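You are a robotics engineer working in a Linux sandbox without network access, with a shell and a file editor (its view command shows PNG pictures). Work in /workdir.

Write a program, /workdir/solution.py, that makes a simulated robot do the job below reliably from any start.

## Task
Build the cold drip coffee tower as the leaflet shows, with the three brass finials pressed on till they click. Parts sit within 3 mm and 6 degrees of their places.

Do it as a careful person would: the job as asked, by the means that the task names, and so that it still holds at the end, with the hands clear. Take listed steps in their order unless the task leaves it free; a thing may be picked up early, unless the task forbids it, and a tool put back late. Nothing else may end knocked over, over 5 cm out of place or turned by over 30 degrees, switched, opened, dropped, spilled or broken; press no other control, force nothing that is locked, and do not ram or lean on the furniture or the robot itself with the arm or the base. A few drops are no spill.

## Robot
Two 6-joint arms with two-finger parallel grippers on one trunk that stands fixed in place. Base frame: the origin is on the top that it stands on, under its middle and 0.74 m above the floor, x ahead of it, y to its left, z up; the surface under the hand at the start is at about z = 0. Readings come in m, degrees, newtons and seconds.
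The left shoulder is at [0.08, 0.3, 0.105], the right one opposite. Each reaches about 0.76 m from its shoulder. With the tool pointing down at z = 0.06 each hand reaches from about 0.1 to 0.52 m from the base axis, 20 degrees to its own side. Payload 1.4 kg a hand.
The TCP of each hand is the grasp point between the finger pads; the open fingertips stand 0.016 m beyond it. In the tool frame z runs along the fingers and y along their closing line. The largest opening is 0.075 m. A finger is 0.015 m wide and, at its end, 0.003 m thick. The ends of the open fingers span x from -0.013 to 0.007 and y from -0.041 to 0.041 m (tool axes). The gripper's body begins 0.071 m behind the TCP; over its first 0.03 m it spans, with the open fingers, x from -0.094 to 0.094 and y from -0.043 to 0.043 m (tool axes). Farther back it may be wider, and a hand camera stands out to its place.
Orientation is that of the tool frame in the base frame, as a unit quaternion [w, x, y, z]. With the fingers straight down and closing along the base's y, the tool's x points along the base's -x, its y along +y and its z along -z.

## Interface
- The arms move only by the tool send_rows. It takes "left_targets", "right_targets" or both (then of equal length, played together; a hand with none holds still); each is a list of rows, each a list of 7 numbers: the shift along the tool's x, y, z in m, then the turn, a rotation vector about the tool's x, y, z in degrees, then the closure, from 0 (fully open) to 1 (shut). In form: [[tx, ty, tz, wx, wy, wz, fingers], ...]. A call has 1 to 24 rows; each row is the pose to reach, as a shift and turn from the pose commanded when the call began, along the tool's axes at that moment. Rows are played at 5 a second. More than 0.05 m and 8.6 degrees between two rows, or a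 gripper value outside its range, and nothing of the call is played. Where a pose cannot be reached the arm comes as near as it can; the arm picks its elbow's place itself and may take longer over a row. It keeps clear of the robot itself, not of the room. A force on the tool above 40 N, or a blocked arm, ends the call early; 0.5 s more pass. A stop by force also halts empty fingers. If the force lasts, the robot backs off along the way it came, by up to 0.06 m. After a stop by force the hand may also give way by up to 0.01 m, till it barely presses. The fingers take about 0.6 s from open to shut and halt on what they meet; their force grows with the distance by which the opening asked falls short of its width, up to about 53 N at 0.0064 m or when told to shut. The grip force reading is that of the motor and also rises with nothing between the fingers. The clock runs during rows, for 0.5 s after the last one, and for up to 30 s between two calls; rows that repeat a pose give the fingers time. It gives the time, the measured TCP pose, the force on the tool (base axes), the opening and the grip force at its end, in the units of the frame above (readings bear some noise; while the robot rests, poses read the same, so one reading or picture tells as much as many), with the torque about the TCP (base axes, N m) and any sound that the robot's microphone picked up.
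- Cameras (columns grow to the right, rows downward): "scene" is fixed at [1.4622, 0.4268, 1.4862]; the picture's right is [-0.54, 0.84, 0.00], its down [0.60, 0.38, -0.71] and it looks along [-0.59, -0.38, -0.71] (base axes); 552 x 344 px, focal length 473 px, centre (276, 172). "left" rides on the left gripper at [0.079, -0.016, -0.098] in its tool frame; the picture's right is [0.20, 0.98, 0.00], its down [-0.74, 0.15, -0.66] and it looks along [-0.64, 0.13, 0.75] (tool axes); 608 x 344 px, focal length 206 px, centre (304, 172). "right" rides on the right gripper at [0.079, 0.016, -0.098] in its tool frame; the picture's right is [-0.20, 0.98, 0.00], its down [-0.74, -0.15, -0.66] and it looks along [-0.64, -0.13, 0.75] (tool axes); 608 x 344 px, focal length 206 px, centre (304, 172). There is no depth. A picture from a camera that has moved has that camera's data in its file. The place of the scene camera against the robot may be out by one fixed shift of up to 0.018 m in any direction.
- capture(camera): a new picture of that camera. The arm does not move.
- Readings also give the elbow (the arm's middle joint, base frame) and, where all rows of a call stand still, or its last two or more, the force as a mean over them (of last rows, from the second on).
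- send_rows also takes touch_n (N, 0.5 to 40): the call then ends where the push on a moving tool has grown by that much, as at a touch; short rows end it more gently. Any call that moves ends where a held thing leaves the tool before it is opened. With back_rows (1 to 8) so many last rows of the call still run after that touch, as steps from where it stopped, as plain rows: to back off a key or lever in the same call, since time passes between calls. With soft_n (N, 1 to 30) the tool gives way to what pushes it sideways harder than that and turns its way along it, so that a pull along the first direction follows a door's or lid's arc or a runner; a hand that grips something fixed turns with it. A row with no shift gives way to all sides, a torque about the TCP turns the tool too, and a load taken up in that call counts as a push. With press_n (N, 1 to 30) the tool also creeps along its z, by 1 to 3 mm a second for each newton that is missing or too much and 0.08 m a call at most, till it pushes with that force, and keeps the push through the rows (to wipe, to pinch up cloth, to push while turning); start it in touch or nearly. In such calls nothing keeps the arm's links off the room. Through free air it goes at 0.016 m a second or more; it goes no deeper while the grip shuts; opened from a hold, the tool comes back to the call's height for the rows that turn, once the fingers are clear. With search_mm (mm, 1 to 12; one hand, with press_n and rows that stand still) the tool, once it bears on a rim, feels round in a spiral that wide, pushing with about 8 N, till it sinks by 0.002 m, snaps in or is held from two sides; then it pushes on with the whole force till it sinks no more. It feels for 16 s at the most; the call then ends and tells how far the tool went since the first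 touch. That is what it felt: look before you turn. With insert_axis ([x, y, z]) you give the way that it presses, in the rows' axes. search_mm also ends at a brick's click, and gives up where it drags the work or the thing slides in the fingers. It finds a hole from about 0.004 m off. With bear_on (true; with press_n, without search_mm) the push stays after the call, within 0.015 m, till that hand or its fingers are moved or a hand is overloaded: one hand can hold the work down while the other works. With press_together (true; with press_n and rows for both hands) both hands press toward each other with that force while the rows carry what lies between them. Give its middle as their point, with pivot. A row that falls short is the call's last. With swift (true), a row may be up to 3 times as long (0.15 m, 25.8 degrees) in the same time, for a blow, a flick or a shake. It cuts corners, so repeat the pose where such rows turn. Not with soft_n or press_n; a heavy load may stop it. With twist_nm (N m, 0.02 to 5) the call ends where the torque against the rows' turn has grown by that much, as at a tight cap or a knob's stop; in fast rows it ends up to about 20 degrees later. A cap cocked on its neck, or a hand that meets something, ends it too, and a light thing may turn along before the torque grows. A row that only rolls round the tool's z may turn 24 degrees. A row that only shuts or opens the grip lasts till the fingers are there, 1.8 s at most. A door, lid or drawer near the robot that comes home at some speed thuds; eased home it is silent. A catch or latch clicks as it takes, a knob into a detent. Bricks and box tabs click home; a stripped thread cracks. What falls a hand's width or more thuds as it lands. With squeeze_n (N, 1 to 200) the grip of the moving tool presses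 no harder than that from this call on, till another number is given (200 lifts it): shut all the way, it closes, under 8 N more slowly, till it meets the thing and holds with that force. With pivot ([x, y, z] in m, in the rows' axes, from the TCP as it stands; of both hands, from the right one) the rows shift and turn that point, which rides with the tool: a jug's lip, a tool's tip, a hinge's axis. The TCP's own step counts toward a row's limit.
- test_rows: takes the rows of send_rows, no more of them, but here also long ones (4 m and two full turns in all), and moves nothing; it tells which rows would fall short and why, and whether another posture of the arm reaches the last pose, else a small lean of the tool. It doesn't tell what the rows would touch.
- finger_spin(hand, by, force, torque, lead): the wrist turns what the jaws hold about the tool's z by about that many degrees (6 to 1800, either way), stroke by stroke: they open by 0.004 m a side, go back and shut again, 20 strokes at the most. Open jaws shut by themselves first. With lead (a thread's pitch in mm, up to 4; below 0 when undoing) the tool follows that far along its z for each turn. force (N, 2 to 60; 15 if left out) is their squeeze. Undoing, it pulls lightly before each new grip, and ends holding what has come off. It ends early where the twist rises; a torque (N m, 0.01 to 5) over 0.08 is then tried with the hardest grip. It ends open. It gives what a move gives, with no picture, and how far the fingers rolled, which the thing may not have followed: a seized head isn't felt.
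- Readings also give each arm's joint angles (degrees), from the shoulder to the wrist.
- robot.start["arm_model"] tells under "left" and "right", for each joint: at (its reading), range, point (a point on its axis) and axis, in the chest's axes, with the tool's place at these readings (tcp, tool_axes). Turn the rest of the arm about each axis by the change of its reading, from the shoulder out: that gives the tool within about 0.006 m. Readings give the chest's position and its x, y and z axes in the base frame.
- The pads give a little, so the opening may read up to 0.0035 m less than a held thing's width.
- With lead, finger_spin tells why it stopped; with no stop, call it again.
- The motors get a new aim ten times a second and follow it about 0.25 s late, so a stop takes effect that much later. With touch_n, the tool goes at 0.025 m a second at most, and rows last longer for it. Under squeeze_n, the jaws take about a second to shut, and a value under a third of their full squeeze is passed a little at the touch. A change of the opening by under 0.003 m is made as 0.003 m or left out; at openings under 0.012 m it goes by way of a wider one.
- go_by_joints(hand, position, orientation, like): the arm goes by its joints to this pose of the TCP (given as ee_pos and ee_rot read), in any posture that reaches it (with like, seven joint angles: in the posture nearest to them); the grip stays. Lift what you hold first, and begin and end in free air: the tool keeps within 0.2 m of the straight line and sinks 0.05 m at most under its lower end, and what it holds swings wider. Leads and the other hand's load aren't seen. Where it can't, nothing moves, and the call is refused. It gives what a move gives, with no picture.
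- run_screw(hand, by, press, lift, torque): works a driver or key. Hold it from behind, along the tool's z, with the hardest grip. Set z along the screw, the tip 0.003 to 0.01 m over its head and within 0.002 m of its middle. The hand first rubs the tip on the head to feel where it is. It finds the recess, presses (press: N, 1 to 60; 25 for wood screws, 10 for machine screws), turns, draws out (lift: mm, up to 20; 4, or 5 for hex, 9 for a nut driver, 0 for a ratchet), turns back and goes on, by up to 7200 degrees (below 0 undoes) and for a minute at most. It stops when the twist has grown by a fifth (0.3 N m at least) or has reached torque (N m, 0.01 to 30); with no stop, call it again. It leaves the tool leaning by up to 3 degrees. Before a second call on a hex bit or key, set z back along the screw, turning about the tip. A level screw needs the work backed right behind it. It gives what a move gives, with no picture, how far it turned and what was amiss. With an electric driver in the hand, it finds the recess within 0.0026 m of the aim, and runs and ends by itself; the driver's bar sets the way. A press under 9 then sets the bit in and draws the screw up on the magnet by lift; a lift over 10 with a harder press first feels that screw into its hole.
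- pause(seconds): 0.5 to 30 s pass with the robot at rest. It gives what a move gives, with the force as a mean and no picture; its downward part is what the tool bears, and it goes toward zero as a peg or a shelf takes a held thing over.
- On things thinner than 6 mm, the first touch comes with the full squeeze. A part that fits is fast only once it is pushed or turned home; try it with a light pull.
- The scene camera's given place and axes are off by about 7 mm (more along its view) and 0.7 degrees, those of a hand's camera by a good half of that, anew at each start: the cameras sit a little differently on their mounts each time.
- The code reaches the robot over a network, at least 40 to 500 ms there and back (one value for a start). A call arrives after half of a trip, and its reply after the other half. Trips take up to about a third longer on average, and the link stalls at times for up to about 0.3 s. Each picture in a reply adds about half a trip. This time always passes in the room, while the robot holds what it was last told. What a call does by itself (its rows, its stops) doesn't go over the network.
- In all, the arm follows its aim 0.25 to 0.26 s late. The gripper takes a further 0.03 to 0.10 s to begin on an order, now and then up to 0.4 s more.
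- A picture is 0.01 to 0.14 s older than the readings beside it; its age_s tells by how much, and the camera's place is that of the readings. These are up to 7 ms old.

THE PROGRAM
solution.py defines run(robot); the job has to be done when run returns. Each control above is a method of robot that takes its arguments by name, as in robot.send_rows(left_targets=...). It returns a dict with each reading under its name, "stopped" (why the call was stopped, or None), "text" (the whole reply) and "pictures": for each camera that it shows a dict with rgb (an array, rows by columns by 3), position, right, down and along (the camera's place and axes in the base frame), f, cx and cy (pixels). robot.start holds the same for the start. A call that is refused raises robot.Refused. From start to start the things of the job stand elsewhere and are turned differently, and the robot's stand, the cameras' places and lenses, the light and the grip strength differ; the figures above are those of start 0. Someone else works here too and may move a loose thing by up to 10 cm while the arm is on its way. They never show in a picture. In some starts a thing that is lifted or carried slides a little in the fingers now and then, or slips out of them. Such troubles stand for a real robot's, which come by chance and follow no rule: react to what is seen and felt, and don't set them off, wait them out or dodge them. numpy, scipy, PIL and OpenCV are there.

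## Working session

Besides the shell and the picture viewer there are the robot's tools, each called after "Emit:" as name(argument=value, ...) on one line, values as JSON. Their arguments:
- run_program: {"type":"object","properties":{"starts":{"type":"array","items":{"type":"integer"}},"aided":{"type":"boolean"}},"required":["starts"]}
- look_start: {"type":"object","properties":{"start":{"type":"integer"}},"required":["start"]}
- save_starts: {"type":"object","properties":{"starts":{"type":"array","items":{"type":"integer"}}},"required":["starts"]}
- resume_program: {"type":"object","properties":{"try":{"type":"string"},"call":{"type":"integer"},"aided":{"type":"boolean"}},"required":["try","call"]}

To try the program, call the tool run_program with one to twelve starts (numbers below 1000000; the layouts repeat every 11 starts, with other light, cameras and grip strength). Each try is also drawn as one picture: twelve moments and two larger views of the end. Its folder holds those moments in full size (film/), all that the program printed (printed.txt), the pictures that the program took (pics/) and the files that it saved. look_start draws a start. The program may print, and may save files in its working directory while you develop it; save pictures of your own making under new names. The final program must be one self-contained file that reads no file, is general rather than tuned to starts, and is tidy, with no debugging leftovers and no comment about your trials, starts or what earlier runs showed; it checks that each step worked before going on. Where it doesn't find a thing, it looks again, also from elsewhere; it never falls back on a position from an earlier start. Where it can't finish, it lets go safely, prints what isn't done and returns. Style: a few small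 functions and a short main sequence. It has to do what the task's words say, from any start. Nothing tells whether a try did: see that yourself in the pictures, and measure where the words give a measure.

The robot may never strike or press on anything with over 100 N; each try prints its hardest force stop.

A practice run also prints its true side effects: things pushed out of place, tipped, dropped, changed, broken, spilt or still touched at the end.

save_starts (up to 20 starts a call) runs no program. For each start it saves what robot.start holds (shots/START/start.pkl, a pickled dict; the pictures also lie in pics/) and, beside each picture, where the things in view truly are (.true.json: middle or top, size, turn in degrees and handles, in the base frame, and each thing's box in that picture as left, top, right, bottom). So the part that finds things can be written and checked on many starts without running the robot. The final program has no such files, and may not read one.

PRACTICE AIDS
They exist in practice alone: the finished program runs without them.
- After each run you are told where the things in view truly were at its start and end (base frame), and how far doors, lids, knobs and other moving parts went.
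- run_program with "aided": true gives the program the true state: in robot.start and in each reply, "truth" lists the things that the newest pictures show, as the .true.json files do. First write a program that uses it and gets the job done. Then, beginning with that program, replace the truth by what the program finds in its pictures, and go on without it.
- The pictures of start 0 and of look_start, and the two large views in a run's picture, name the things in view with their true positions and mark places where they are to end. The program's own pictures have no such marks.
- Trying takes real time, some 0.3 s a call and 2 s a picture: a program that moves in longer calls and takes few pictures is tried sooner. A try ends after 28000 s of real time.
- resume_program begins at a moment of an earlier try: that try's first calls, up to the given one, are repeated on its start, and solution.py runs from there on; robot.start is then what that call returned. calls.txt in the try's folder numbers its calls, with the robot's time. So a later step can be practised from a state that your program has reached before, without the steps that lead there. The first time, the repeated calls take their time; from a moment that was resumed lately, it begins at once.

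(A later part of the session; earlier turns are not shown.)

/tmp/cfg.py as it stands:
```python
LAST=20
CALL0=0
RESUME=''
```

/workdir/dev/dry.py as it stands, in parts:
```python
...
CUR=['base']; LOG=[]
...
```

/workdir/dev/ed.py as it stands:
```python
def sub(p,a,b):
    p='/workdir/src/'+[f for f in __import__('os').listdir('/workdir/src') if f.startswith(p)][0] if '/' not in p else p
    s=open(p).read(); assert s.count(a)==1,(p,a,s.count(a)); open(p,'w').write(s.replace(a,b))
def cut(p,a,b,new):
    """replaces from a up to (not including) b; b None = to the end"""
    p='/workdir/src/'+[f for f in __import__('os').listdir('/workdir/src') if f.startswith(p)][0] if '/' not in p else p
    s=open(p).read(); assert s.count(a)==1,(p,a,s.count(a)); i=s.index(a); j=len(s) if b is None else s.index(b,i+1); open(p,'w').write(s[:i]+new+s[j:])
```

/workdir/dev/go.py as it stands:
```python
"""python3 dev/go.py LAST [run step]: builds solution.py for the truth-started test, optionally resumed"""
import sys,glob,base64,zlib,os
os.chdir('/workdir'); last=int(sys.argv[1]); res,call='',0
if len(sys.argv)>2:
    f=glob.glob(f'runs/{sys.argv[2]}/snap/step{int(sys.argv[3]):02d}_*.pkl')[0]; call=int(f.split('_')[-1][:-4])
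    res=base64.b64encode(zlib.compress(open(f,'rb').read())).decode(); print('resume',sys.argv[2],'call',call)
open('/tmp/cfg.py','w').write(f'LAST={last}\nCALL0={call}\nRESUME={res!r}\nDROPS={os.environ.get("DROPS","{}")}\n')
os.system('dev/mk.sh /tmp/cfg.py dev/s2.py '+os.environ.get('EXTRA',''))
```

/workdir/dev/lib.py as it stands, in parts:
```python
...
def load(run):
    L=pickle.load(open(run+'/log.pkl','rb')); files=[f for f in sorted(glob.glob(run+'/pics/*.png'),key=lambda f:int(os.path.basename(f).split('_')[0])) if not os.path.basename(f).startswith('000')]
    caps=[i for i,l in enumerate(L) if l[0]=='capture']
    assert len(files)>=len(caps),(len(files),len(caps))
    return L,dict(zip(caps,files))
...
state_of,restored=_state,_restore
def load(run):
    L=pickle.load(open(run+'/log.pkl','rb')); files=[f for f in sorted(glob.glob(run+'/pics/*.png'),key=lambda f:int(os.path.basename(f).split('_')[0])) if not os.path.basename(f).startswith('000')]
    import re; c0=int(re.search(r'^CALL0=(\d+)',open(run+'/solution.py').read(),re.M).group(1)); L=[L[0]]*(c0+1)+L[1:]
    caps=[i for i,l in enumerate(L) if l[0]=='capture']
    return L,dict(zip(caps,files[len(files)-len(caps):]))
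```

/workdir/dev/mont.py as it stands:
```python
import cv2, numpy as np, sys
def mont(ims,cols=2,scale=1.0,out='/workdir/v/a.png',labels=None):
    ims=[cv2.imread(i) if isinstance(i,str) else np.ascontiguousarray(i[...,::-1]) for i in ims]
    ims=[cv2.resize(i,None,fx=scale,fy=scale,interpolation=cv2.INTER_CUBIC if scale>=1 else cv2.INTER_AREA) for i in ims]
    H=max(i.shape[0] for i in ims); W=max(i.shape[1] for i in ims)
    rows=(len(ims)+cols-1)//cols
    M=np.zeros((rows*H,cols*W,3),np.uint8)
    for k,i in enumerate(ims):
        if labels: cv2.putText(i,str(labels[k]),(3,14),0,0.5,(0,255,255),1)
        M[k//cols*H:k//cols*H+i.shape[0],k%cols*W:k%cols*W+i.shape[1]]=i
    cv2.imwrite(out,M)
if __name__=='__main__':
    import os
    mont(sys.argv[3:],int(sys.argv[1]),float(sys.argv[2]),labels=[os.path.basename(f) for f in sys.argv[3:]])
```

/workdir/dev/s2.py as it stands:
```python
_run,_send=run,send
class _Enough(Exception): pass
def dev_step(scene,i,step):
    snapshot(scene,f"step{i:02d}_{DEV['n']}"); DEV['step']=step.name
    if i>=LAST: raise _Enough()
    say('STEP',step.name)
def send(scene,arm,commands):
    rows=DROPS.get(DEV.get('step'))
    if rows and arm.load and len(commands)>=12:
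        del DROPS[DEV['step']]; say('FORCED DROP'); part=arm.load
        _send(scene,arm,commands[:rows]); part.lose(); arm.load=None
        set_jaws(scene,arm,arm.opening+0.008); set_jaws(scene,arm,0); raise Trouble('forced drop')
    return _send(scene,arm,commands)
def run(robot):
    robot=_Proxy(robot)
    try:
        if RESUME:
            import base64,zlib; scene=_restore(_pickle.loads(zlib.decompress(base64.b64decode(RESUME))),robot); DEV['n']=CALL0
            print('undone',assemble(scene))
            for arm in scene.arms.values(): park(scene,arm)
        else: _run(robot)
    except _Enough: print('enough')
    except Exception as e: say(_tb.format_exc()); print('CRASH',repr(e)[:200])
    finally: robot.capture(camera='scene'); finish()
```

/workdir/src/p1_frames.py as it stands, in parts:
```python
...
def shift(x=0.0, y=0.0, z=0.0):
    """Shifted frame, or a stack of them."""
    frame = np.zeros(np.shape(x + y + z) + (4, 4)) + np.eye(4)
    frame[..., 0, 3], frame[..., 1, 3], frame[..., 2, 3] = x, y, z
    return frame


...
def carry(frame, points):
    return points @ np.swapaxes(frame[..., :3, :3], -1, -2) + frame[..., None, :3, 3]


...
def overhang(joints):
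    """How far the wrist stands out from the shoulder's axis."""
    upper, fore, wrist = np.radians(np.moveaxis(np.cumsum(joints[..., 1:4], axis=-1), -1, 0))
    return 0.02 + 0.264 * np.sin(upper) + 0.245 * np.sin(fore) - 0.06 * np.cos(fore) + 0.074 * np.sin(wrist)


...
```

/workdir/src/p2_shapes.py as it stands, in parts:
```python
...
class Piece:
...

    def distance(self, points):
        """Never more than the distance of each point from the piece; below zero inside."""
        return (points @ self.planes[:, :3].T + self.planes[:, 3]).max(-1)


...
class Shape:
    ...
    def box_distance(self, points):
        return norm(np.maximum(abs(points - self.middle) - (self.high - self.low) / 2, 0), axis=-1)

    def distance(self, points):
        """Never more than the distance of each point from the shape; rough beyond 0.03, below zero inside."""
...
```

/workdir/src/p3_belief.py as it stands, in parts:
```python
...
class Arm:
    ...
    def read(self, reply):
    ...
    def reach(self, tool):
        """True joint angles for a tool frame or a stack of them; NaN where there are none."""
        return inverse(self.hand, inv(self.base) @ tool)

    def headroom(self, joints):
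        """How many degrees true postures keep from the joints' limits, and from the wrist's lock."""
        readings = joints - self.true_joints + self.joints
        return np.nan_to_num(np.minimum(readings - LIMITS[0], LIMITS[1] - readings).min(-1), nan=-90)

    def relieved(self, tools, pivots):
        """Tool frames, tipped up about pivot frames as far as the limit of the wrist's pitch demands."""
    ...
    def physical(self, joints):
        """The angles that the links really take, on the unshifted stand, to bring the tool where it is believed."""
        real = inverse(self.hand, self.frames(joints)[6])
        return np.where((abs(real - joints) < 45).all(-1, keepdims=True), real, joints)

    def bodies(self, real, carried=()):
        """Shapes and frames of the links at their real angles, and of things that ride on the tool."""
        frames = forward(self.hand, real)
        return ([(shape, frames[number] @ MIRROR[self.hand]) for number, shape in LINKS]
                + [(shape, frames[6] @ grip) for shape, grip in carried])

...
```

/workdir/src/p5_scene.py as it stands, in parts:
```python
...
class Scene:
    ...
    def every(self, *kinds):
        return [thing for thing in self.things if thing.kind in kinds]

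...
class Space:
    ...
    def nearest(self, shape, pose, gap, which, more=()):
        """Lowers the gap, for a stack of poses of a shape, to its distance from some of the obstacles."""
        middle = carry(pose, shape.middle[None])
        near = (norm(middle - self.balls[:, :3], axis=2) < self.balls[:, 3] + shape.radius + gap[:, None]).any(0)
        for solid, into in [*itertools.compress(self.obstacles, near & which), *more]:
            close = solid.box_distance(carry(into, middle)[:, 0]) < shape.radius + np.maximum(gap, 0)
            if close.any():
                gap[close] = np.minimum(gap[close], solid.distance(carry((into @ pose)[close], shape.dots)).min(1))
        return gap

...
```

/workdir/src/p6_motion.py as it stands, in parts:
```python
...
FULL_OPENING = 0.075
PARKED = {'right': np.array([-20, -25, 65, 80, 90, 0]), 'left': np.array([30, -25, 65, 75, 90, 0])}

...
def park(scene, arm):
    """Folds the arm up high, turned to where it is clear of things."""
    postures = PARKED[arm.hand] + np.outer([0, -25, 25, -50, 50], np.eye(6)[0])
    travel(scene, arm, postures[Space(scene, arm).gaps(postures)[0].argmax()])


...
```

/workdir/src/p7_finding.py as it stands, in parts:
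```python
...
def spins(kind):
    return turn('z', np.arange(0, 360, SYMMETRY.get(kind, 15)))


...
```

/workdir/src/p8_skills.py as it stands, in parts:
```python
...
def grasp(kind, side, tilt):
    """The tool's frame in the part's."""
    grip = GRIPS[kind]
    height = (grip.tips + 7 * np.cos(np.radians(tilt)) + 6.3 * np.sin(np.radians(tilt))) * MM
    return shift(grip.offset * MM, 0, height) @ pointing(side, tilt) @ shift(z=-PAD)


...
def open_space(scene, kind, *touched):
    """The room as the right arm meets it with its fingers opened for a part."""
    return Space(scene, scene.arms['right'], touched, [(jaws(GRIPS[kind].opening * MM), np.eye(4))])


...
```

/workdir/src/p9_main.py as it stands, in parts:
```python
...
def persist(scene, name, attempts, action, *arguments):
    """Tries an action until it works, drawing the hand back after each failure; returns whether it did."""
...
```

```bash
cd /workdir; export OMP_NUM_THREADS=1 OPENBLAS_NUM_THREADS=1; cat dev/lib.py dev/mk.sh; ls /tmp/fnd; time python3 dev/dry.py 2 3 6 7
```

```text
import sys, os, glob, pickle, time
sys.path.insert(0,'/workdir/dev'); os.chdir('/workdir')
for _f in sorted(glob.glob('/workdir/src/p*.py')): exec(compile(open(_f).read(),_f,'exec'))
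np.set_printoptions(precision=4,suppress=True,linewidth=200)
from mont import mont
def overlay(view,things,S=2,crop=None,gamma=0.8,marks=True):
    im=cv2.resize((255*(view.picture['rgb']/255.)**gamma).astype(np.uint8),None,fx=S,fy=S,interpolation=cv2.INTER_CUBIC)
    for t in things:
        if not t.parent: continue
        P,uv,n,m,room=view.contour(t)
        if not len(P): continue
        off,b=view.edges(uv,n,m,room,1.5)
        for p,o,bb in zip(uv,off,b):
            c=(0,255,0) if abs(o)<0.8 and bb>0.35 else (255,0,0)
            cv2.circle(im,tuple((((p+0.5)*S-0.5)*16).astype(int).tolist()),int(16*(0.6 if S<3 else 1)),c,-1,cv2.LINE_AA,4)
    if crop is not None: x0,y0,x1,y1=[int(v*S) for v in crop]; im=im[max(y0,0):y1,max(x0,0):x1]
    return im
KIND={'tower base':'base','tower shelf':'shelf','drip dish':'drip dish','small carafe':'carafe','white funnel':'funnel','pale post':'pale post','dark post':'dark post','coffee cylinder':'coffee cylinder','steel filter':'filter','red spreader':'spreader','water globe':'globe','globe lid':'lid','drip needle':'needle','brass finial':'finial'}
def truth_pose(t):
    k=KIND.get(t['name'])
    if k is None: return None,None
    c=np.array(t['centre']); T=shift(c[0],c[1],t['foot_top_z'][0])
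    if k in('base','shelf'): T=T@turn('z',t['yaw']+90)@shift(x=-0.01675)
    return k,T
def tlist(r):
    T=r['truth']; return T['things'] if isinstance(T,dict) else T
def replay(run):
    """yields (index, merged reply, hand, picture) for captures; calls on_read for moves"""
    L=pickle.load(open(run+'/log.pkl','rb')); return L
exec(open('/workdir/dev/wrap.py').read()); look=_look
class Still:
    def __init__(s,start): s.start=start
def load(run):
    L=pickle.load(open(run+'/log.pkl','rb')); files=[f for f in sorted(glob.glob(run+'/pics/*.png'),key=lambda f:int(os.path.basename(f).split('_')[0])) if not os.path.basename(f).startswith('000')]
    caps=[i for i,l in enumerate(L) if l[0]=='capture']
    assert len(files)>=len(caps),(len(files),len(caps))
    return L,dict(zip(caps,files))
def picture(L,files,i):
    h=L[i][1]['camera']; return dict(L[i][2]['pictures'][h],rgb=cv2.imread(files[i])[...,::-1].copy())
def views(run,scene=None):
    L,files=load(run); sc=scene or Scene(Still(L[0][2]))
    for h,a in sc.arms.items(): View(sc,a,L[0][2]['pictures'][h]).fit(a.fingers)
    yield sc
    for i,(name,kw,r) in enumerate(L):
        if i and 'right_ee_pos' in r:
            for a in sc.arms.values(): a.read(r)
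        if name=='capture': yield View(sc,sc.arms[kw['camera']],picture(L,files,i))
def all_truth(run):
    L=pickle.load(open(run+'/log.pkl','rb')); T={}
    for _,_,r in L:
        if r.get('truth'):
            for t in tlist(r): T.setdefault((t['name'],tuple(t['centre'])),t)
    return list(T.values())
_runs={}
def snap(run,i):
    if run not in _runs: _runs[run]=load(run)
    L,files=_runs[run]; h=L[i][1]['camera']; sc=_restore(pickle.load(open(f'{run}/snap/{i:03d}_{h}.pkl','rb')))
    return View(sc,sc.arms[h],picture(L,files,i))

state_of,restored=_state,_restore
def load(run):
    L=pickle.load(open(run+'/log.pkl','rb')); files=[f for f in sorted(glob.glob(run+'/pics/*.png'),key=lambda f:int(os.path.basename(f).split('_')[0])) if not os.path.basename(f).startswith('000')]
    import re; c0=int(re.search(r'^CALL0=(\d+)',open(run+'/solution.py').read(),re.M).group(1)); L=[L[0]]*(c0+1)+L[1:]
    caps=[i for i,l in enumerate(L) if l[0]=='capture']
    return L,dict(zip(caps,files[len(files)-len(caps):]))
#!/bin/bash
cd /workdir; cat src/p*.py dev/wrap.py "$@" > solution.py; python3 -m py_compile solution.py
0.pkl
1.pkl
2.pkl
3.pkl
4.pkl
5.pkl
6.pkl
7.pkl
8.pkl
== 2 31s
drip dish 3s t10 1.09/1.20 | carafe 1s t20 1.19/1.19 | funnel 1s t10 1.08/1.19 | pale post 1 1s t25 0.78/1.06 | pale post 2 1s t25 0.77/1.11 | pale post 3 2s t25 0.98/1.17 | lower shelf 1s t25 1.08/1.14 | coffee cylinder 1s t35 1.19/1.19 | filter 1s t40 1.20/1.19 | spreader 1s t35 1.18/1.19 | dark post 1 1s t50 1.05/0.96 | dark post 2 1s t35 0.99/0.90 | dark post 3 1s t50 1.06/1.10 | upper shelf 1s t43 1.11/1.11 | finial 1 2s t54 1.05/1.01 P t50 F27 e1.02 | finial 2 2s t54 1.05/1.03 P t50 F28 e0.75 | finial 3 2s t48 0.91/0.90 P t65 F25 e0.72 | globe 1s t58 1.19/0.83 | lid 2s t50 1.17/0.82 | needle 2s t80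 1.19/0.66
== 3 34s
drip dish 4s drag 1.30 45mm t10 1.20/1.19 | carafe 1s t20 1.19/1.20 | funnel 1s t20 1.19/1.20 | pale post 1 1s t25 0.81/1.07 | pale post 2 1s t25 0.80/1.11 | pale post 3 2s t25 0.97/1.14 | lower shelf 1s t25 1.12/1.13 | coffee cylinder 1s t35 1.20/1.20 | filter 1s t40 1.19/1.20 | spreader 1s t35 0.94/1.20 | dark post 1 1s t60 1.01/0.99 | dark post 2 1s t35 1.03/0.89 | dark post 3 1s t50 1.13/1.10 | upper shelf 1s t40 1.19/0.88 | finial 1 3s t54 0.99/1.00 P t50 F26 e0.85 | finial 2 2s t48 1.01/1.02 P t60 F34 e0.75 | finial 3 2s t48 0.06/0.91 P t65 F24 e0.68 | globe 2s t58 1.19/0.83 | lid 2s t50 1.05/0.84 | needle 2s t80 1.20/0.66
== 6 32s
drip dish 3s t10 1.15/1.19 | carafe 1s t20 1.19/1.20 | funnel 1s t20 1.19/1.20 | pale post 1 1s t25 0.80/1.07 | pale post 2 1s t25 0.79/1.11 | pale post 3 2s t25 0.98/1.18 | lower shelf 1s t25 1.13/1.14 | coffee cylinder 1s t35 1.19/1.19 | filter 1s t36 1.19/1.15 | spreader 1s t35 1.04/1.19 | dark post 1 1s t50 1.02/0.96 | dark post 2 2s t35 0.93/0.90 | dark post 3 1s t50 1.15/1.10 | upper shelf 1s t43 1.10/1.14 | finial 1 2s t54 1.02/1.01 P t50 F29 e0.85 | finial 2 2s t54 1.02/1.03 P t75 F47 e0.72 | finial 3 4s t48 0.80/1.01 P t60 F23 e0.74 | globe 1s t58 1.19/0.83 | lid 2s t50 1.19/0.91 | needle 1s t80 1.18/0.66
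== 7 69s
drip dish 3s drag 1.24 5mm t10 1.16/1.20 | carafe 1s t20 1.20/1.19 | funnel 1s t20 1.20/1.19 | pale post 1 2s t25 0.77/1.10 | pale post 2 2s t25 0.77/1.11 | pale post 3 1s t25 0.98/1.10 | lower shelf 2s t25 1.12/1.08 | coffee cylinder 1s t35 1.13/1.19 | filter 1s t40 1.19/1.19 | spreader 1s t35 1.20/1.19 | dark post 1 2s t42 1.04/1.03 | dark post 2 1s t35 1.01/0.90 | dark post 3 3s t50 1.06/1.09 | upper shelf 2s t43 0.73/1.12 | finial 1 2s t54 1.05/1.02 P t55 F25 e0.69 | finial 2 3s t54 1.06/0.98 P t50 F29 e0.61 | finial 3 2s t48 0.91/0.97 P t65 F25 e0.78 | globe 40s t58 0.53/0.80 !no free way for the arm FAIL
real	1m44.475s
user	2m42.354s
sys	0m3.949s
```

```bash
cd /workdir; export OMP_NUM_THREADS=1 OPENBLAS_NUM_THREADS=1; cat > dev/why.py <<'E'
src=open('/workdir/dev/dry.py').read().split("if __name__")[0]; exec(src)
def upto(s,name):
    global print,RANDOM
    sc=restored(pickle.load(open(f'/tmp/fnd/{s}.pkl','rb')),R); RANDOM=np.random.default_rng(s)
    for a in sc.arms.values(): a.command=a.joints; a.closure=0.84*(a.hand=='left'); a.way=np.zeros(6)
    for step in STEPS:
        CUR[0]=step.kind
        if step.name==name: return sc,step
        persist(sc,step.name,4,build,step)
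def explain(space,joints):
    arm=space.arm; joints=np.atleast_2d(joints); real=arm.physical(joints); out=[('overhang',float(min(overhang(real)[0],overhang(joints)[0])-0.025)),('headroom',arm.headroom(joints)[0]/1000)]
    nm=lambda o: getattr(o,'kind',None) or getattr(o,'hand','pole')
    for n,(shape,pose) in enumerate(arm.bodies(real - arm.true_joints + arm.joints, space.carried)):
        for o,(solid,into),r in zip(space.owners,space.obstacles,space.robot):
            if r: out.append((f'L{n}-{nm(o)}',solid.distance(carry(into@pose[0],shape.dots)).min()-KEEP_OUT))
    B=arm.bodies(real,space.carried)
    for n,(shape,pose) in enumerate(B):
        for o,(solid,into),r,u in zip(space.owners,space.obstacles,space.robot,space.untouched):
            if not r and (u or n<len(LINKS)): out.append((f'L{n}-{nm(o)}',solid.distance(carry(into@pose[0],shape.dots)).min()))
        if n>1:
            out.append((f'L{n}-stand',STAND.distance(carry(pose[0],shape.dots)).min())); out.append((f'L{n}-upper',B[0][0].distance(carry(inv(B[0][1][0])@pose[0],shape.dots)).min()))
        if n: out.append((f'L{n}-table',carry(pose[0],shape.corners)[:,2].min()))
    return ' '.join(f'{a}:{b*1000:.0f}' for a,b in sorted(out,key=lambda o:o[1])[:4])
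E
cat > /tmp/a.py <<'E'
exec(open('/workdir/dev/why.py').read())
sc,step=upto(5,'spreader'); p,=sc.every('spreader'); print(p.pose[:3,3], [(t.kind,t.pose[:2,3].round(3)) for t in sc.things if t.parent is sc.belief])
sp=open_space(sc,'spreader',p); arm=sc.arms['right']
for tilt in (35,45,2):
  for s in spins('spreader')[::2]:
    for z in (0,0.035):
        T=shift(z=z)@p.pose@s@grasp('spreader',90,tilt); j=arm.reach(arm.relieved(T,T))
        if not np.isnan(j).any() and arm.headroom(j)>0: print(tilt,z,j.round(),explain(sp,j))
E
python3 /tmp/a.py
```

```text
[ 0.1043 -0.0083  0.    ] [('base', array([ 0.296, -0.273])), ('shelf', array([ 0.32 , -0.495])), ('rack', array([ 0.103, -0.651])), ('leaflet', array([-0.076, -0.59 ])), ('spreader', array([ 0.104, -0.008])), ('lid', array([0.109, 0.073])), ('globe', array([0.327, 0.093]))]
35 0 [ 83. -13. 143.  15.  86.  -5.] L5-pole:-30 L3-pole:-25 L2-pole:-2 L1-pole:-1
35 0.035 [ 83. -16. 137.  25.  86.  -6.] L5-pole:-21 L3-pole:-14 L2-pole:-2 L1-pole:0
35 0 [ 76.  -8. 137.  24.  66. -38.] L5-pole:-25 L3-pole:-23 L5-table:7 L2-pole:11
35 0.035 [ 76. -11. 131.  33.  66. -38.] L3-pole:-23 L5-pole:-16 L2-pole:11 L1-pole:12
35 0 [ 72.   3. 125.  43.  56. -75.] L5-pole:-9 L3-pole:-2 L2-left:4 L5-table:7
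35 0.035 [ 72.   0. 120.  52.  56. -75.] L5-pole:-3 L3-pole:-2 L2-left:-2 L1-left:22
35 0 [  73.   15.  111.   66.   56. -111.] L3-pole:-2 L5-pole:-2 L2-left:-1 L1-left:-0
35 0.035 [  72.   13.  106.   73.   57. -111.] L3-pole:-2 L5-pole:-1 L1-left:-1 L2-left:-1
35 0 [ 97.  11. 116.  58. 124.  99.] L4-pole:-54 L2-pole:-54 L1-pole:-53 L3-pole:-49
35 0.035 [ 97.   8. 111.  66. 124.  99.] L4-pole:-55 L2-pole:-54 L1-pole:-53 L3-pole:-49
35 0 [ 96.  -1. 130.  36. 121.  62.] L2-pole:-50 L4-pole:-40 L5-pole:-32 L3-pole:-27
35 0.035 [ 96.  -4. 124.  44. 121.  62.] L2-pole:-50 L3-pole:-26 L1-pole:-25 L4-pole:-22
35 0 [ 91. -11. 140.  20. 107.  27.] L5-pole:-42 L3-pole:-27 L2-pole:-23 L4-pole:-2
35 0.035 [ 91. -14. 134.  29. 107.  26.] L3-pole:-27 L5-pole:-25 L2-pole:-24 L4-pole:-2
45 0 [ 82. -20. 153.   2.  84.  -5.] L5-pole:-29 L3-pole:-23 L2-pole:-1 L5-table:7
45 0.035 [ 82. -24. 147.  13.  84.  -5.] L5-pole:-21 L3-pole:-16 L2-pole:-1 L4-pole:22
45 0 [ 71. -12. 145.  14.  57. -39.] L5-pole:-19 L3-pole:-9 L5-table:7 L4-table:16
45 0.035 [ 71. -16. 140.  23.  57. -39.] L5-pole:-13 L3-pole:-9 L2-left:22 L2-pole:29
45 0 [ 66.   4. 128.  42.  45. -81.] L5-pole:-2 L3-pole:-1 L2-left:0 L2-left:3
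45 0.035 [ 66.   1. 122.  51.  45. -81.] L5-pole:-2 L2-left:-2 L3-pole:-1 L2-left:2
45 0 [103.  15. 115.  63. 133. 107.] L4-pole:-58 L3-pole:-53 L1-pole:-51 L2-pole:-48
45 0.035 [103.  12. 110.  70. 133. 107.] L1-pole:-55 L4-pole:-54 L3-pole:-53 L2-pole:-48
45 0 [102.  -2. 135.  31. 132.  66.] L2-pole:-46 L4-pole:-40 L5-pole:-40 L3-pole:-39
45 0.035 [102.  -6. 129.  40. 132.  66.] L2-pole:-46 L3-pole:-39 L4-pole:-34 L5-pole:-22
45 0 [ 95. -16. 149.   8. 114.  27.] L5-pole:-45 L3-pole:-32 L2-pole:-24 L4-pole:-2
45 0.035 [ 95. -20. 143.  18. 114.  27.] L3-pole:-27 L5-pole:-27 L2-pole:-24 L4-pole:-2
2 0 [ 85.  16. 108.  54.  89.  -5.] L5-pole:-33 L3-pole:-22 L2-pole:-2 L1-pole:-2
2 0.035 [ 85.  14. 103.  62.  89.  -5.] L5-pole:-23 L3-pole:-11 L2-pole:-2 L1-pole:-1
2 0 [ 88.  15. 110.  54.  89. -32.] L5-pole:-42 L3-pole:-27 L1-pole:-12 L2-pole:-8
2 0.035 [ 88.  13. 104.  62.  89. -32.] L5-pole:-28 L3-pole:-27 L1-pole:-12 L2-pole:-8
2 0 [ 91.  12. 113.  54.  88. -59.] L3-pole:-53 L5-pole:-41 L2-pole:-26 L1-pole:-25
2 0.035 [ 91.  10. 108.  62.  88. -59.] L3-pole:-55 L5-pole:-35 L2-pole:-26 L1-pole:-25
2 0 [ 92.   9. 117.  54.  88. -88.] L3-pole:-42 L2-pole:-32 L1-pole:-29 L5-pole:-26
2 0.035 [ 92.   6. 112.  62.  88. -88.] L3-pole:-42 L2-pole:-32 L1-pole:-29 L5-pole:-13
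2 0 [ 78.   6. 120.  54.  92. 108.] L4-pole:-12 L5-pole:-2 L3-pole:-1 L1-pole:3
2 0.035 [ 77.   4. 115.  62.  92. 107.] L4-pole:-12 L5-pole:-2 L3-pole:-1 L2-left:3
2 0 [ 77.  10. 116.  54.  92.  77.] L4-pole:-55 L1-pole:3 L2-left:5 L5-table:7
2 0.035 [ 77.   8. 110.  62.  92.  77.] L4-pole:-55 L2-left:-1 L1-pole:3 L5-pole:12
2 0 [ 79.  13. 112.  54.  91.  49.] L4-pole:-36 L5-pole:-2 L1-pole:-2 L3-pole:-1
2 0.035 [ 79.  11. 106.  62.  91.  49.] L4-pole:-36 L5-pole:-2 L1-pole:-1 L2-left:-1
2 0 [ 82.  15. 109.  54.  90.  22.] L5-pole:-28 L3-pole:-20 L1-pole:-2 L4-pole:-2
2 0.035 [ 82.  13. 103.  62.  90.  22.] L5-pole:-19 L1-pole:-2 L2-left:-2 L4-pole:-2
```

```bash
cd /workdir; export OMP_NUM_THREADS=1 OPENBLAS_NUM_THREADS=1; cat > /tmp/b.py <<'E'
exec(open('/workdir/dev/why.py').read())
sc,step=upto(7,'globe'); p,=sc.every('globe'); print(p.pose[:3,3], [(t.kind,t.pose[:2,3].round(3)) for t in sc.things if t.parent is sc.belief])
_route=route
def route(space,a,b):
    print('route',space.arm.hand,a.round(),b.round(),'|',explain(space,a),'|',explain(space,b)); t=time.time()
    try: return _route(space,a,b)
    finally: print(time.time()-t)
persist(sc,step.name,2,build,step)
E
python3 /tmp/b.py
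```

```text
[0.4701 0.1559 0.    ] [('base', array([ 0.28 , -0.212])), ('rack', array([ 0.273, -0.662])), ('leaflet', array([ 0.112, -0.635])), ('lid', array([0.216, 0.165])), ('globe', array([0.47 , 0.156]))]
route left [42. 30. 55. 84. 31. 53.] [ 30. -25.  65.  75.  90.   0.] | headroom:6 L3-fingers:52 L5-fingers:53 L3-shelf:55 | headroom:15 overhang:62 L3-pole:131 L4-upper:132
0.0062143802642822266
route right [ 25. -29.  79.  85.  77. -11.] [ 58.  58.  32.  52. 135.  42.] | headroom:4 L5-finial:30 L0-leaflet:32 L1-leaflet:36 | L0-shelf:9 L5-globe:19 L0-dark post:20 L0-pale post:21
7.761683225631714
globe: no free way for the arm
route left [ 30. -25.  65.  75.  90.  -0.] [ 30. -25.  65.  75.  90.   0.] | headroom:15 overhang:62 L3-pole:131 L4-upper:132 | headroom:15 overhang:62 L3-pole:131 L4-upper:132
0.0034596920013427734
route right [ 25. -27.  73.  86.  77. -11.] [ 58.  58.  32.  52. 135.  42.] | headroom:2 L0-leaflet:34 L5-finial:40 L1-leaflet:41 | L0-shelf:9 L5-globe:19 L0-dark post:20 L0-pale post:21
7.557197093963623
globe: no free way for the arm
```

```bash
cd /workdir; export OMP_NUM_THREADS=1 OPENBLAS_NUM_THREADS=1; cat > /tmp/e.py <<'E'
exec(open('/workdir/dev/ed.py').read())
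sub('p2','''    def distance(self, points):
        """Never more than the distance of each point from the shape; rough beyond 0.03, below zero inside."""
        distance = self.box_distance(points)
        near = distance < 0.03''','''    def distance(self, points, reach=0.03):
        """Never more than the distance of each point from the shape; rough beyond the reach, below zero inside."""
        distance = self.box_distance(points)
        near = distance < reach''')
sub('p5','''                gap[close] = np.minimum(gap[close], solid.distance(carry((into @ pose)[close], shape.dots)).min(1))''',
'''                dots = carry((into @ pose)[close], shape.dots)
                gap[close] = np.minimum(gap[close], solid.distance(dots, np.maximum(gap[close, None], 1e-6)).min(1))''')
E
python3 /tmp/e.py; sed -i 's/shape.dots)).min()-KEEP_OUT/shape.dots),0.07).min()-KEEP_OUT/' dev/why.py; python3 /tmp/b.py & python3 /tmp/a.py | awk '{s=$0; if (s !~ /:-/) print}'; wait
```

```text
[ 0.1043 -0.0083  0.    ] [('base', array([ 0.296, -0.273])), ('shelf', array([ 0.32 , -0.495])), ('rack', array([ 0.103, -0.651])), ('leaflet', array([-0.076, -0.59 ])), ('spreader', array([ 0.104, -0.008])), ('lid', array([0.109, 0.073])), ('globe', array([0.327, 0.093]))]
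35 0 [  73.   15.  111.   66.   56. -111.] headroom:4 L5-table:7 L1-left:7 L3-pole:9
35 0.035 [  72.   13.  106.   73.   57. -111.] L2-left:3 headroom:4 L1-left:5 L3-pole:13
45 0 [ 66.   4. 128.  42.  45. -81.] L5-pole:5 L5-table:7 L3-pole:10 L2-left:15
45 0.035 [ 66.   1. 122.  51.  45. -81.] L5-pole:5 L2-left:12 L2-left:13 L3-pole:21
[0.4701 0.1559 0.    ] [('base', array([ 0.28 , -0.212])), ('rack', array([ 0.273, -0.662])), ('leaflet', array([ 0.112, -0.635])), ('lid', array([0.216, 0.165])), ('globe', array([0.47 , 0.156]))]
route left [46. 20. 63. 57. 42. 54.] [ 30. -25.  65.  75.  90.   0.] | L5-fingers:25 headroom:29 L5-shelf:35 L3-fingers:38 | headroom:15 overhang:62 L3-pole:131 L4-upper:132
0.007674217224121094
route right [ 25. -29.  79.  85.  77. -11.] [ 58.  58.  32.  52. 135.  42.] | headroom:4 L5-finial:30 L0-leaflet:32 L1-leaflet:36 | L0-shelf:9 L5-globe:19 L0-dark post:20 L0-pale post:21
6.955498456954956
route right [ 58.  56.  38.  48. 135.  42.] [ 14. -21.  66.  79.  80.  -6.] | L0-shelf:8 L6-table:18 L0-pale post:20 L0-dark post:20 | headroom:9 L6-shelf:15 L6-finial:30 L6-finial:30
8.048075675964355
globe: no free way for the arm
route left [ 30. -25.  65.  75.  90.  -0.] [ 30. -25.  65.  75.  90.   0.] | headroom:15 L5-right:39 L5-right:50 overhang:62 | headroom:15 L5-right:39 L5-right:50 overhang:62
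0.004338264465332031
route right [ 58.  60.  26.  56. 135.  42.] [ 14. -21.  66.  79.  80.  -6.] | L0-shelf:9 L0-dark post:20 L0-pale post:21 headroom:23 | headroom:9 L6-shelf:15 L6-finial:30 L6-finial:30
8.649958610534668
globe: no free way for the arm
```

```bash
cd /workdir; export OMP_NUM_THREADS=1 OPENBLAS_NUM_THREADS=1; cat > /tmp/e.py <<'E'
exec(open('/workdir/dev/ed.py').read())
sub('p6',"PARKED = {'right': np.array([-20, -25, 65, 80, 90, 0]), 'left': np.array([30, -25, 65, 75, 90, 0])}","PARKED = np.array([-20, -25, 65, 78, 90, 0])")
sub('p6',"PARKED[arm.hand] +","PARKED +")
E
python3 /tmp/e.py; python3 /tmp/b.py & python3 /tmp/a.py | awk '{s=$0; if (s !~ /:-/) print}'; wait
```

```text
[ 0.1043 -0.0083  0.    ] [('base', array([ 0.296, -0.273])), ('shelf', array([ 0.32 , -0.495])), ('rack', array([ 0.103, -0.651])), ('leaflet', array([-0.076, -0.59 ])), ('spreader', array([ 0.104, -0.008])), ('lid', array([0.109, 0.073])), ('globe', array([0.327, 0.093]))]
35 0 [  73.   15.  111.   66.   56. -111.] headroom:4 L5-table:7 L3-pole:9 L5-lid:12
35 0.035 [  72.   13.  106.   73.   57. -111.] headroom:4 L2-left:5 L3-pole:13 L5-pole:15
45 0 [ 66.   4. 128.  42.  45. -81.] L5-pole:5 L5-table:7 L3-pole:10 L5-lid:16
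45 0.035 [ 66.   1. 122.  51.  45. -81.] L5-pole:5 L2-left:14 L1-left:18 L3-pole:21
[0.4701 0.1559 0.    ] [('base', array([ 0.28 , -0.212])), ('rack', array([ 0.273, -0.662])), ('leaflet', array([ 0.112, -0.635])), ('lid', array([0.216, 0.165])), ('globe', array([0.47 , 0.156]))]
route left [46.  8. 85. 26. 39. 80.] [-20. -25.  65.  78.  90.   0.] | L5-fingers:26 headroom:27 L3-fingers:39 L5-shelf:44 | headroom:12 overhang:60 L1-pole:116 L4-upper:124
0.007406473159790039
route right [ 25. -29.  79.  85.  77. -11.] [ 58.  58.  32.  52. 135.  42.] | headroom:4 L5-finial:30 L0-leaflet:32 L1-leaflet:36 | L0-shelf:9 L5-globe:19 L0-dark post:20 L0-pale post:21
1.420590877532959
route right [ 58.  56.  38.  48. 135.  42.] [ 14. -21.  66.  79.  80.  -6.] | L0-shelf:8 L6-table:18 L0-pale post:20 L0-dark post:20 | headroom:9 L6-shelf:15 L6-finial:30 L6-finial:30
1.5118422508239746
route left [-20. -25.  65.  78.  90.  -0.] [ 47.   1. 104.  15.  52. 105.] | headroom:12 overhang:60 L1-pole:116 L4-upper:124 | headroom:10 L5-shelf:26 L5-globe:37 L5-finial:53
0.008930444717407227
route left [ 47.   1. 104.  15.  52. 105.] [40. 25. 74. 51. 28. 87.] | headroom:10 L5-shelf:26 L5-globe:37 L5-finial:53 | headroom:15 L5-shelf:25 L5-dark post:41 L5-globe:42
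0.12977838516235352
```

```bash
cd /workdir; export OMP_NUM_THREADS=1 OPENBLAS_NUM_THREADS=1; ls shots | head -30 | tr '\n' ' '; cat > /tmp/c.py <<'E'
import json,glob,numpy as np
rows={}
for s in range(11):
    T={}
    for f in glob.glob(f'/workdir/shots/{s}/**/*.true.json',recursive=True):
        J=json.load(open(f)); J=J['things'] if isinstance(J,dict) else J
        for t in J:
            c=t.get('centre') or t.get('top'); T[(t['name'],tuple(np.round(c[:2],2)))]=t
    for (n,c),t in T.items():
        if 'post' in n: continue
        rows.setdefault(n,{}).setdefault(s,[]).append(c)
for n,r in rows.items(): print(f'{n:16s}',' '.join(f'{s}:'+'/'.join(f'{c[0]:.2f},{c[1]:.2f}' for c in cs) for s,cs in r.items()))
E
python3 /tmp/c.py;  python3 dev/dry.py 5 0 8 3
```

```text
0 1 10 2 3 4 5 6 7 8 9 tower base       0:0.26,-0.22 1:0.22,-0.27 2:0.30,-0.28 3:0.24,-0.27 4:0.25,-0.29 5:0.23,-0.28 6:0.30,-0.27 7:0.26,-0.22 8:0.24,-0.27 9:0.23,-0.28 10:0.31,-0.28
drip dish        0:0.48,-0.19 1:0.43,-0.17 2:0.41,-0.11 3:0.40,-0.14 4:0.45,-0.19 5:0.34,-0.11 6:0.39,-0.12 7:0.40,-0.05 8:0.43,-0.21 9:0.29,-0.12 10:0.41,-0.11
small carafe     0:0.34,-0.06 1:0.30,-0.10 2:0.31,-0.13 4:0.28,-0.11 5:0.20,-0.09 6:0.29,-0.12 7:0.44,-0.18 8:0.27,-0.11 9:0.18,-0.12 10:0.29,-0.08
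white funnel     0:0.22,-0.07 1:0.20,-0.10 2:0.13,-0.19 3:0.18,-0.11 4:0.16,-0.11 6:0.20,-0.11 7:0.19,-0.06 8:0.11,-0.16 9:-0.05,-0.23 10:0.14,-0.10
tower shelf      0:0.45,-0.40/0.23,-0.44 1:0.40,-0.52/0.16,-0.48 2:0.39,-0.50/0.21,-0.48 3:0.41,-0.47/0.22,-0.48 4:0.40,-0.51/0.19,-0.51 5:0.30,-0.50/0.11,-0.48 6:0.40,-0.49/0.18,-0.46 7:0.45,-0.35/0.23,-0.43 8:0.42,-0.45/0.18,-0.47 9:0.28,-0.48/0.07,-0.48 10:0.40,-0.48/0.13,-0.47
coffee cylinder  0:0.46,-0.05 1:0.44,0.00 2:0.44,-0.00 3:0.39,0.05 4:0.44,-0.06 5:0.31,-0.01 6:0.42,-0.02 7:0.49,0.07 8:0.44,-0.04 9:0.31,0.00 10:0.39,-0.01
steel filter     0:0.33,0.06 1:0.34,0.01 2:0.32,-0.01 4:0.30,0.02 5:0.21,0.02 6:0.33,0.01 7:0.37,0.05 8:0.32,0.01 9:0.20,0.00 10:0.30,0.02
red spreader     0:0.19,0.04 1:0.19,0.02 3:0.15,0.02 4:0.19,0.02 5:0.10,-0.00 6:0.16,0.01 8:0.10,-0.07 9:0.11,-0.01 10:0.17,0.02
water globe      0:0.43,0.15 1:0.40,0.11 2:0.40,0.14 3:0.40,0.15 4:0.41,0.14 5:0.32,0.10 6:0.40,0.11 7:0.47,0.16 8:0.37,0.14 9:0.32,0.11 10:0.35,0.14
globe lid        2:0.19,0.12 3:0.14,0.11 5:0.10,0.08 7:0.21,0.17
drip needle      3:0.21,-0.66
== 5 42s
drip dish 4s drag 1.30 45mm t10 1.19/1.20 | carafe 1s t20 1.20/1.20 | funnel 6s t10 0.71/1.20 | pale post 1 1s t25 0.78/1.07 | pale post 2 2s t25 0.77/1.11 | pale post 3 2s t25 0.98/1.10 | lower shelf 2s t25 1.16/1.13 | coffee cylinder 1s t35 1.19/1.19 | filter 1s t40 1.19/1.19 | spreader 2s t45 0.81/1.18 | dark post 1 1s t60 1.06/0.96 | dark post 2 1s t35 1.01/0.89 | dark post 3 2s t35 1.04/0.84 | upper shelf 2s t43 1.18/1.09 | finial 1 3s t54 1.04/0.99 P t50 F29 e0.85 | finial 2 2s t54 1.05/1.02 P t50 F28 e0.88 | finial 3 2s t48 0.91/0.64 P t60 F20 e0.11 | globe 2s t58 1.20/0.79 | lid 2s t50 0.98/0.91 | needle 2s t80 1.19/0.63
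== 0 55s
drip dish 4s drag 1.30 5mm t10 1.19/1.20 | carafe 1s t20 1.20/1.20 | funnel 2s t20 1.20/1.20 | pale post 1 2s t25 0.81/1.10 | pale post 2 3s t25 0.80/1.11 | pale post 3 3s t40 1.12/1.04 | lower shelf 3s t25 1.14/1.09 | coffee cylinder 1s t35 1.20/1.14 | filter 1s t40 1.19/1.11 | spreader 2s t35 1.19/1.15 | dark post 1 3s t42 1.01/1.03 | dark post 2 4s t35 1.09/0.89 | dark post 3 3s t50 1.16/1.00 | upper shelf 3s t43 1.15/1.09 | finial 1 2s t54 0.99/1.02 P t55 F27 e1.02 | finial 2 7s t54 0.82/0.97 P t50 F30 e0.79 | finial 3 6s t48 0.65/0.86 P t65 F25 e0.48 | globe 2s t54 1.06/1.12 | lid 2s t50 1.19/0.91 | needle 2s t80 1.19/0.62
== 8 35s
drip dish 3s drag 1.30 45mm t10 1.19/1.19 | carafe 1s t20 1.20/1.19 | funnel 2s t20 1.06/1.19 | pale post 1 1s t25 0.82/1.07 | pale post 2 1s t25 0.82/1.11 | pale post 3 3s t25 0.96/1.15 | lower shelf 1s t25 1.14/1.14 | coffee cylinder 1s t35 1.19/1.19 | filter 1s t36 1.19/1.15 | spreader 2s t35 1.04/1.19 | dark post 1 2s t50 0.92/0.96 | dark post 2 1s t35 1.09/0.90 | dark post 3 1s t50 1.16/1.01 | upper shelf 2s t43 1.11/1.14 | finial 1 3s t54 0.99/1.01 P t50 F29 e0.85 | finial 2 2s t54 0.74/1.03 P t50 F30 e1.03 | finial 3 2s t48 0.35/1.01 P t65 F23 e0.67 | globe 2s t54 1.19/1.18 | lid 2s t50 1.15/0.91 | needle 1s t80 1.19/0.66
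== 3 36s
drip dish 3s drag 1.30 45mm t10 1.20/1.19 | carafe 1s t20 1.19/1.20 | funnel 2s t20 1.19/1.20 | pale post 1 1s t25 0.80/1.07 | pale post 2 1s t25 0.80/1.11 | pale post 3 2s t25 0.97/1.14 | lower shelf 2s t25 1.12/1.13 | coffee cylinder 1s t35 1.20/1.20 | filter 1s t40 1.19/1.20 | spreader 2s t35 1.02/1.20 | dark post 1 2s t35 1.03/0.86 | dark post 2 1s t35 1.09/0.89 | dark post 3 2s t50 1.17/1.10 | upper shelf 2s t40 1.19/0.88 | finial 1 3s t54 0.99/1.00 P t50 F26 e0.82 | finial 2 3s t48 1.01/1.02 P t50 F26 e1.02 | finial 3 3s t48 0.06/0.91 P t65 F24 e0.68 | globe 2s t58 1.19/0.83 | lid 2s t50 1.12/0.84 | needle 2s t80 1.20/0.66
```

```bash
cd /workdir; export OMP_NUM_THREADS=1 OPENBLAS_NUM_THREADS=1; python3 dev/go.py 20; ls runs | tail -3; cat dev/ctr.py
```

```text
022_start29
022_start30
023_start29
"""history of the offsets (mm) of dish, carafe and funnel from the base's centre"""
exec(open('/workdir/dev/lib.py').read())
for run in sorted(r for a in sys.argv[1:] for r in glob.glob('runs/'+a+'*')):
    if not os.path.exists(run+'/log.pkl'): continue
    L=pickle.load(open(run+'/log.pkl','rb')); H=collections.defaultdict(list); base=None
    for i,(_,_,r) in enumerate(L):
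        if not r.get('truth'): continue
        for t in tlist(r):
            k,P=truth_pose(t)
            if k=='base': base=P
        for t in tlist(r):
            k,P=truth_pose(t)
            if k in('drip dish','carafe','funnel') and base is not None and abs(P[2,3]-{'drip dish':.019,'carafe':.022,'funnel':.102}[k])<0.0012 and norm(P[:2,3]-base[:2,3])<0.02:
                o=tuple(((P-base)[:2,3]*1000).round().astype(int).tolist())
                if not H[k] or norm(np.subtract(o,H[k][-1][1]))>1.1: H[k].append((i,o))
    print(run[5:],' | '.join(k[:4]+' '+' '.join(f'{i}:{o[0]},{o[1]}' for i,o in v[-3:]) for k,v in H.items()))
```

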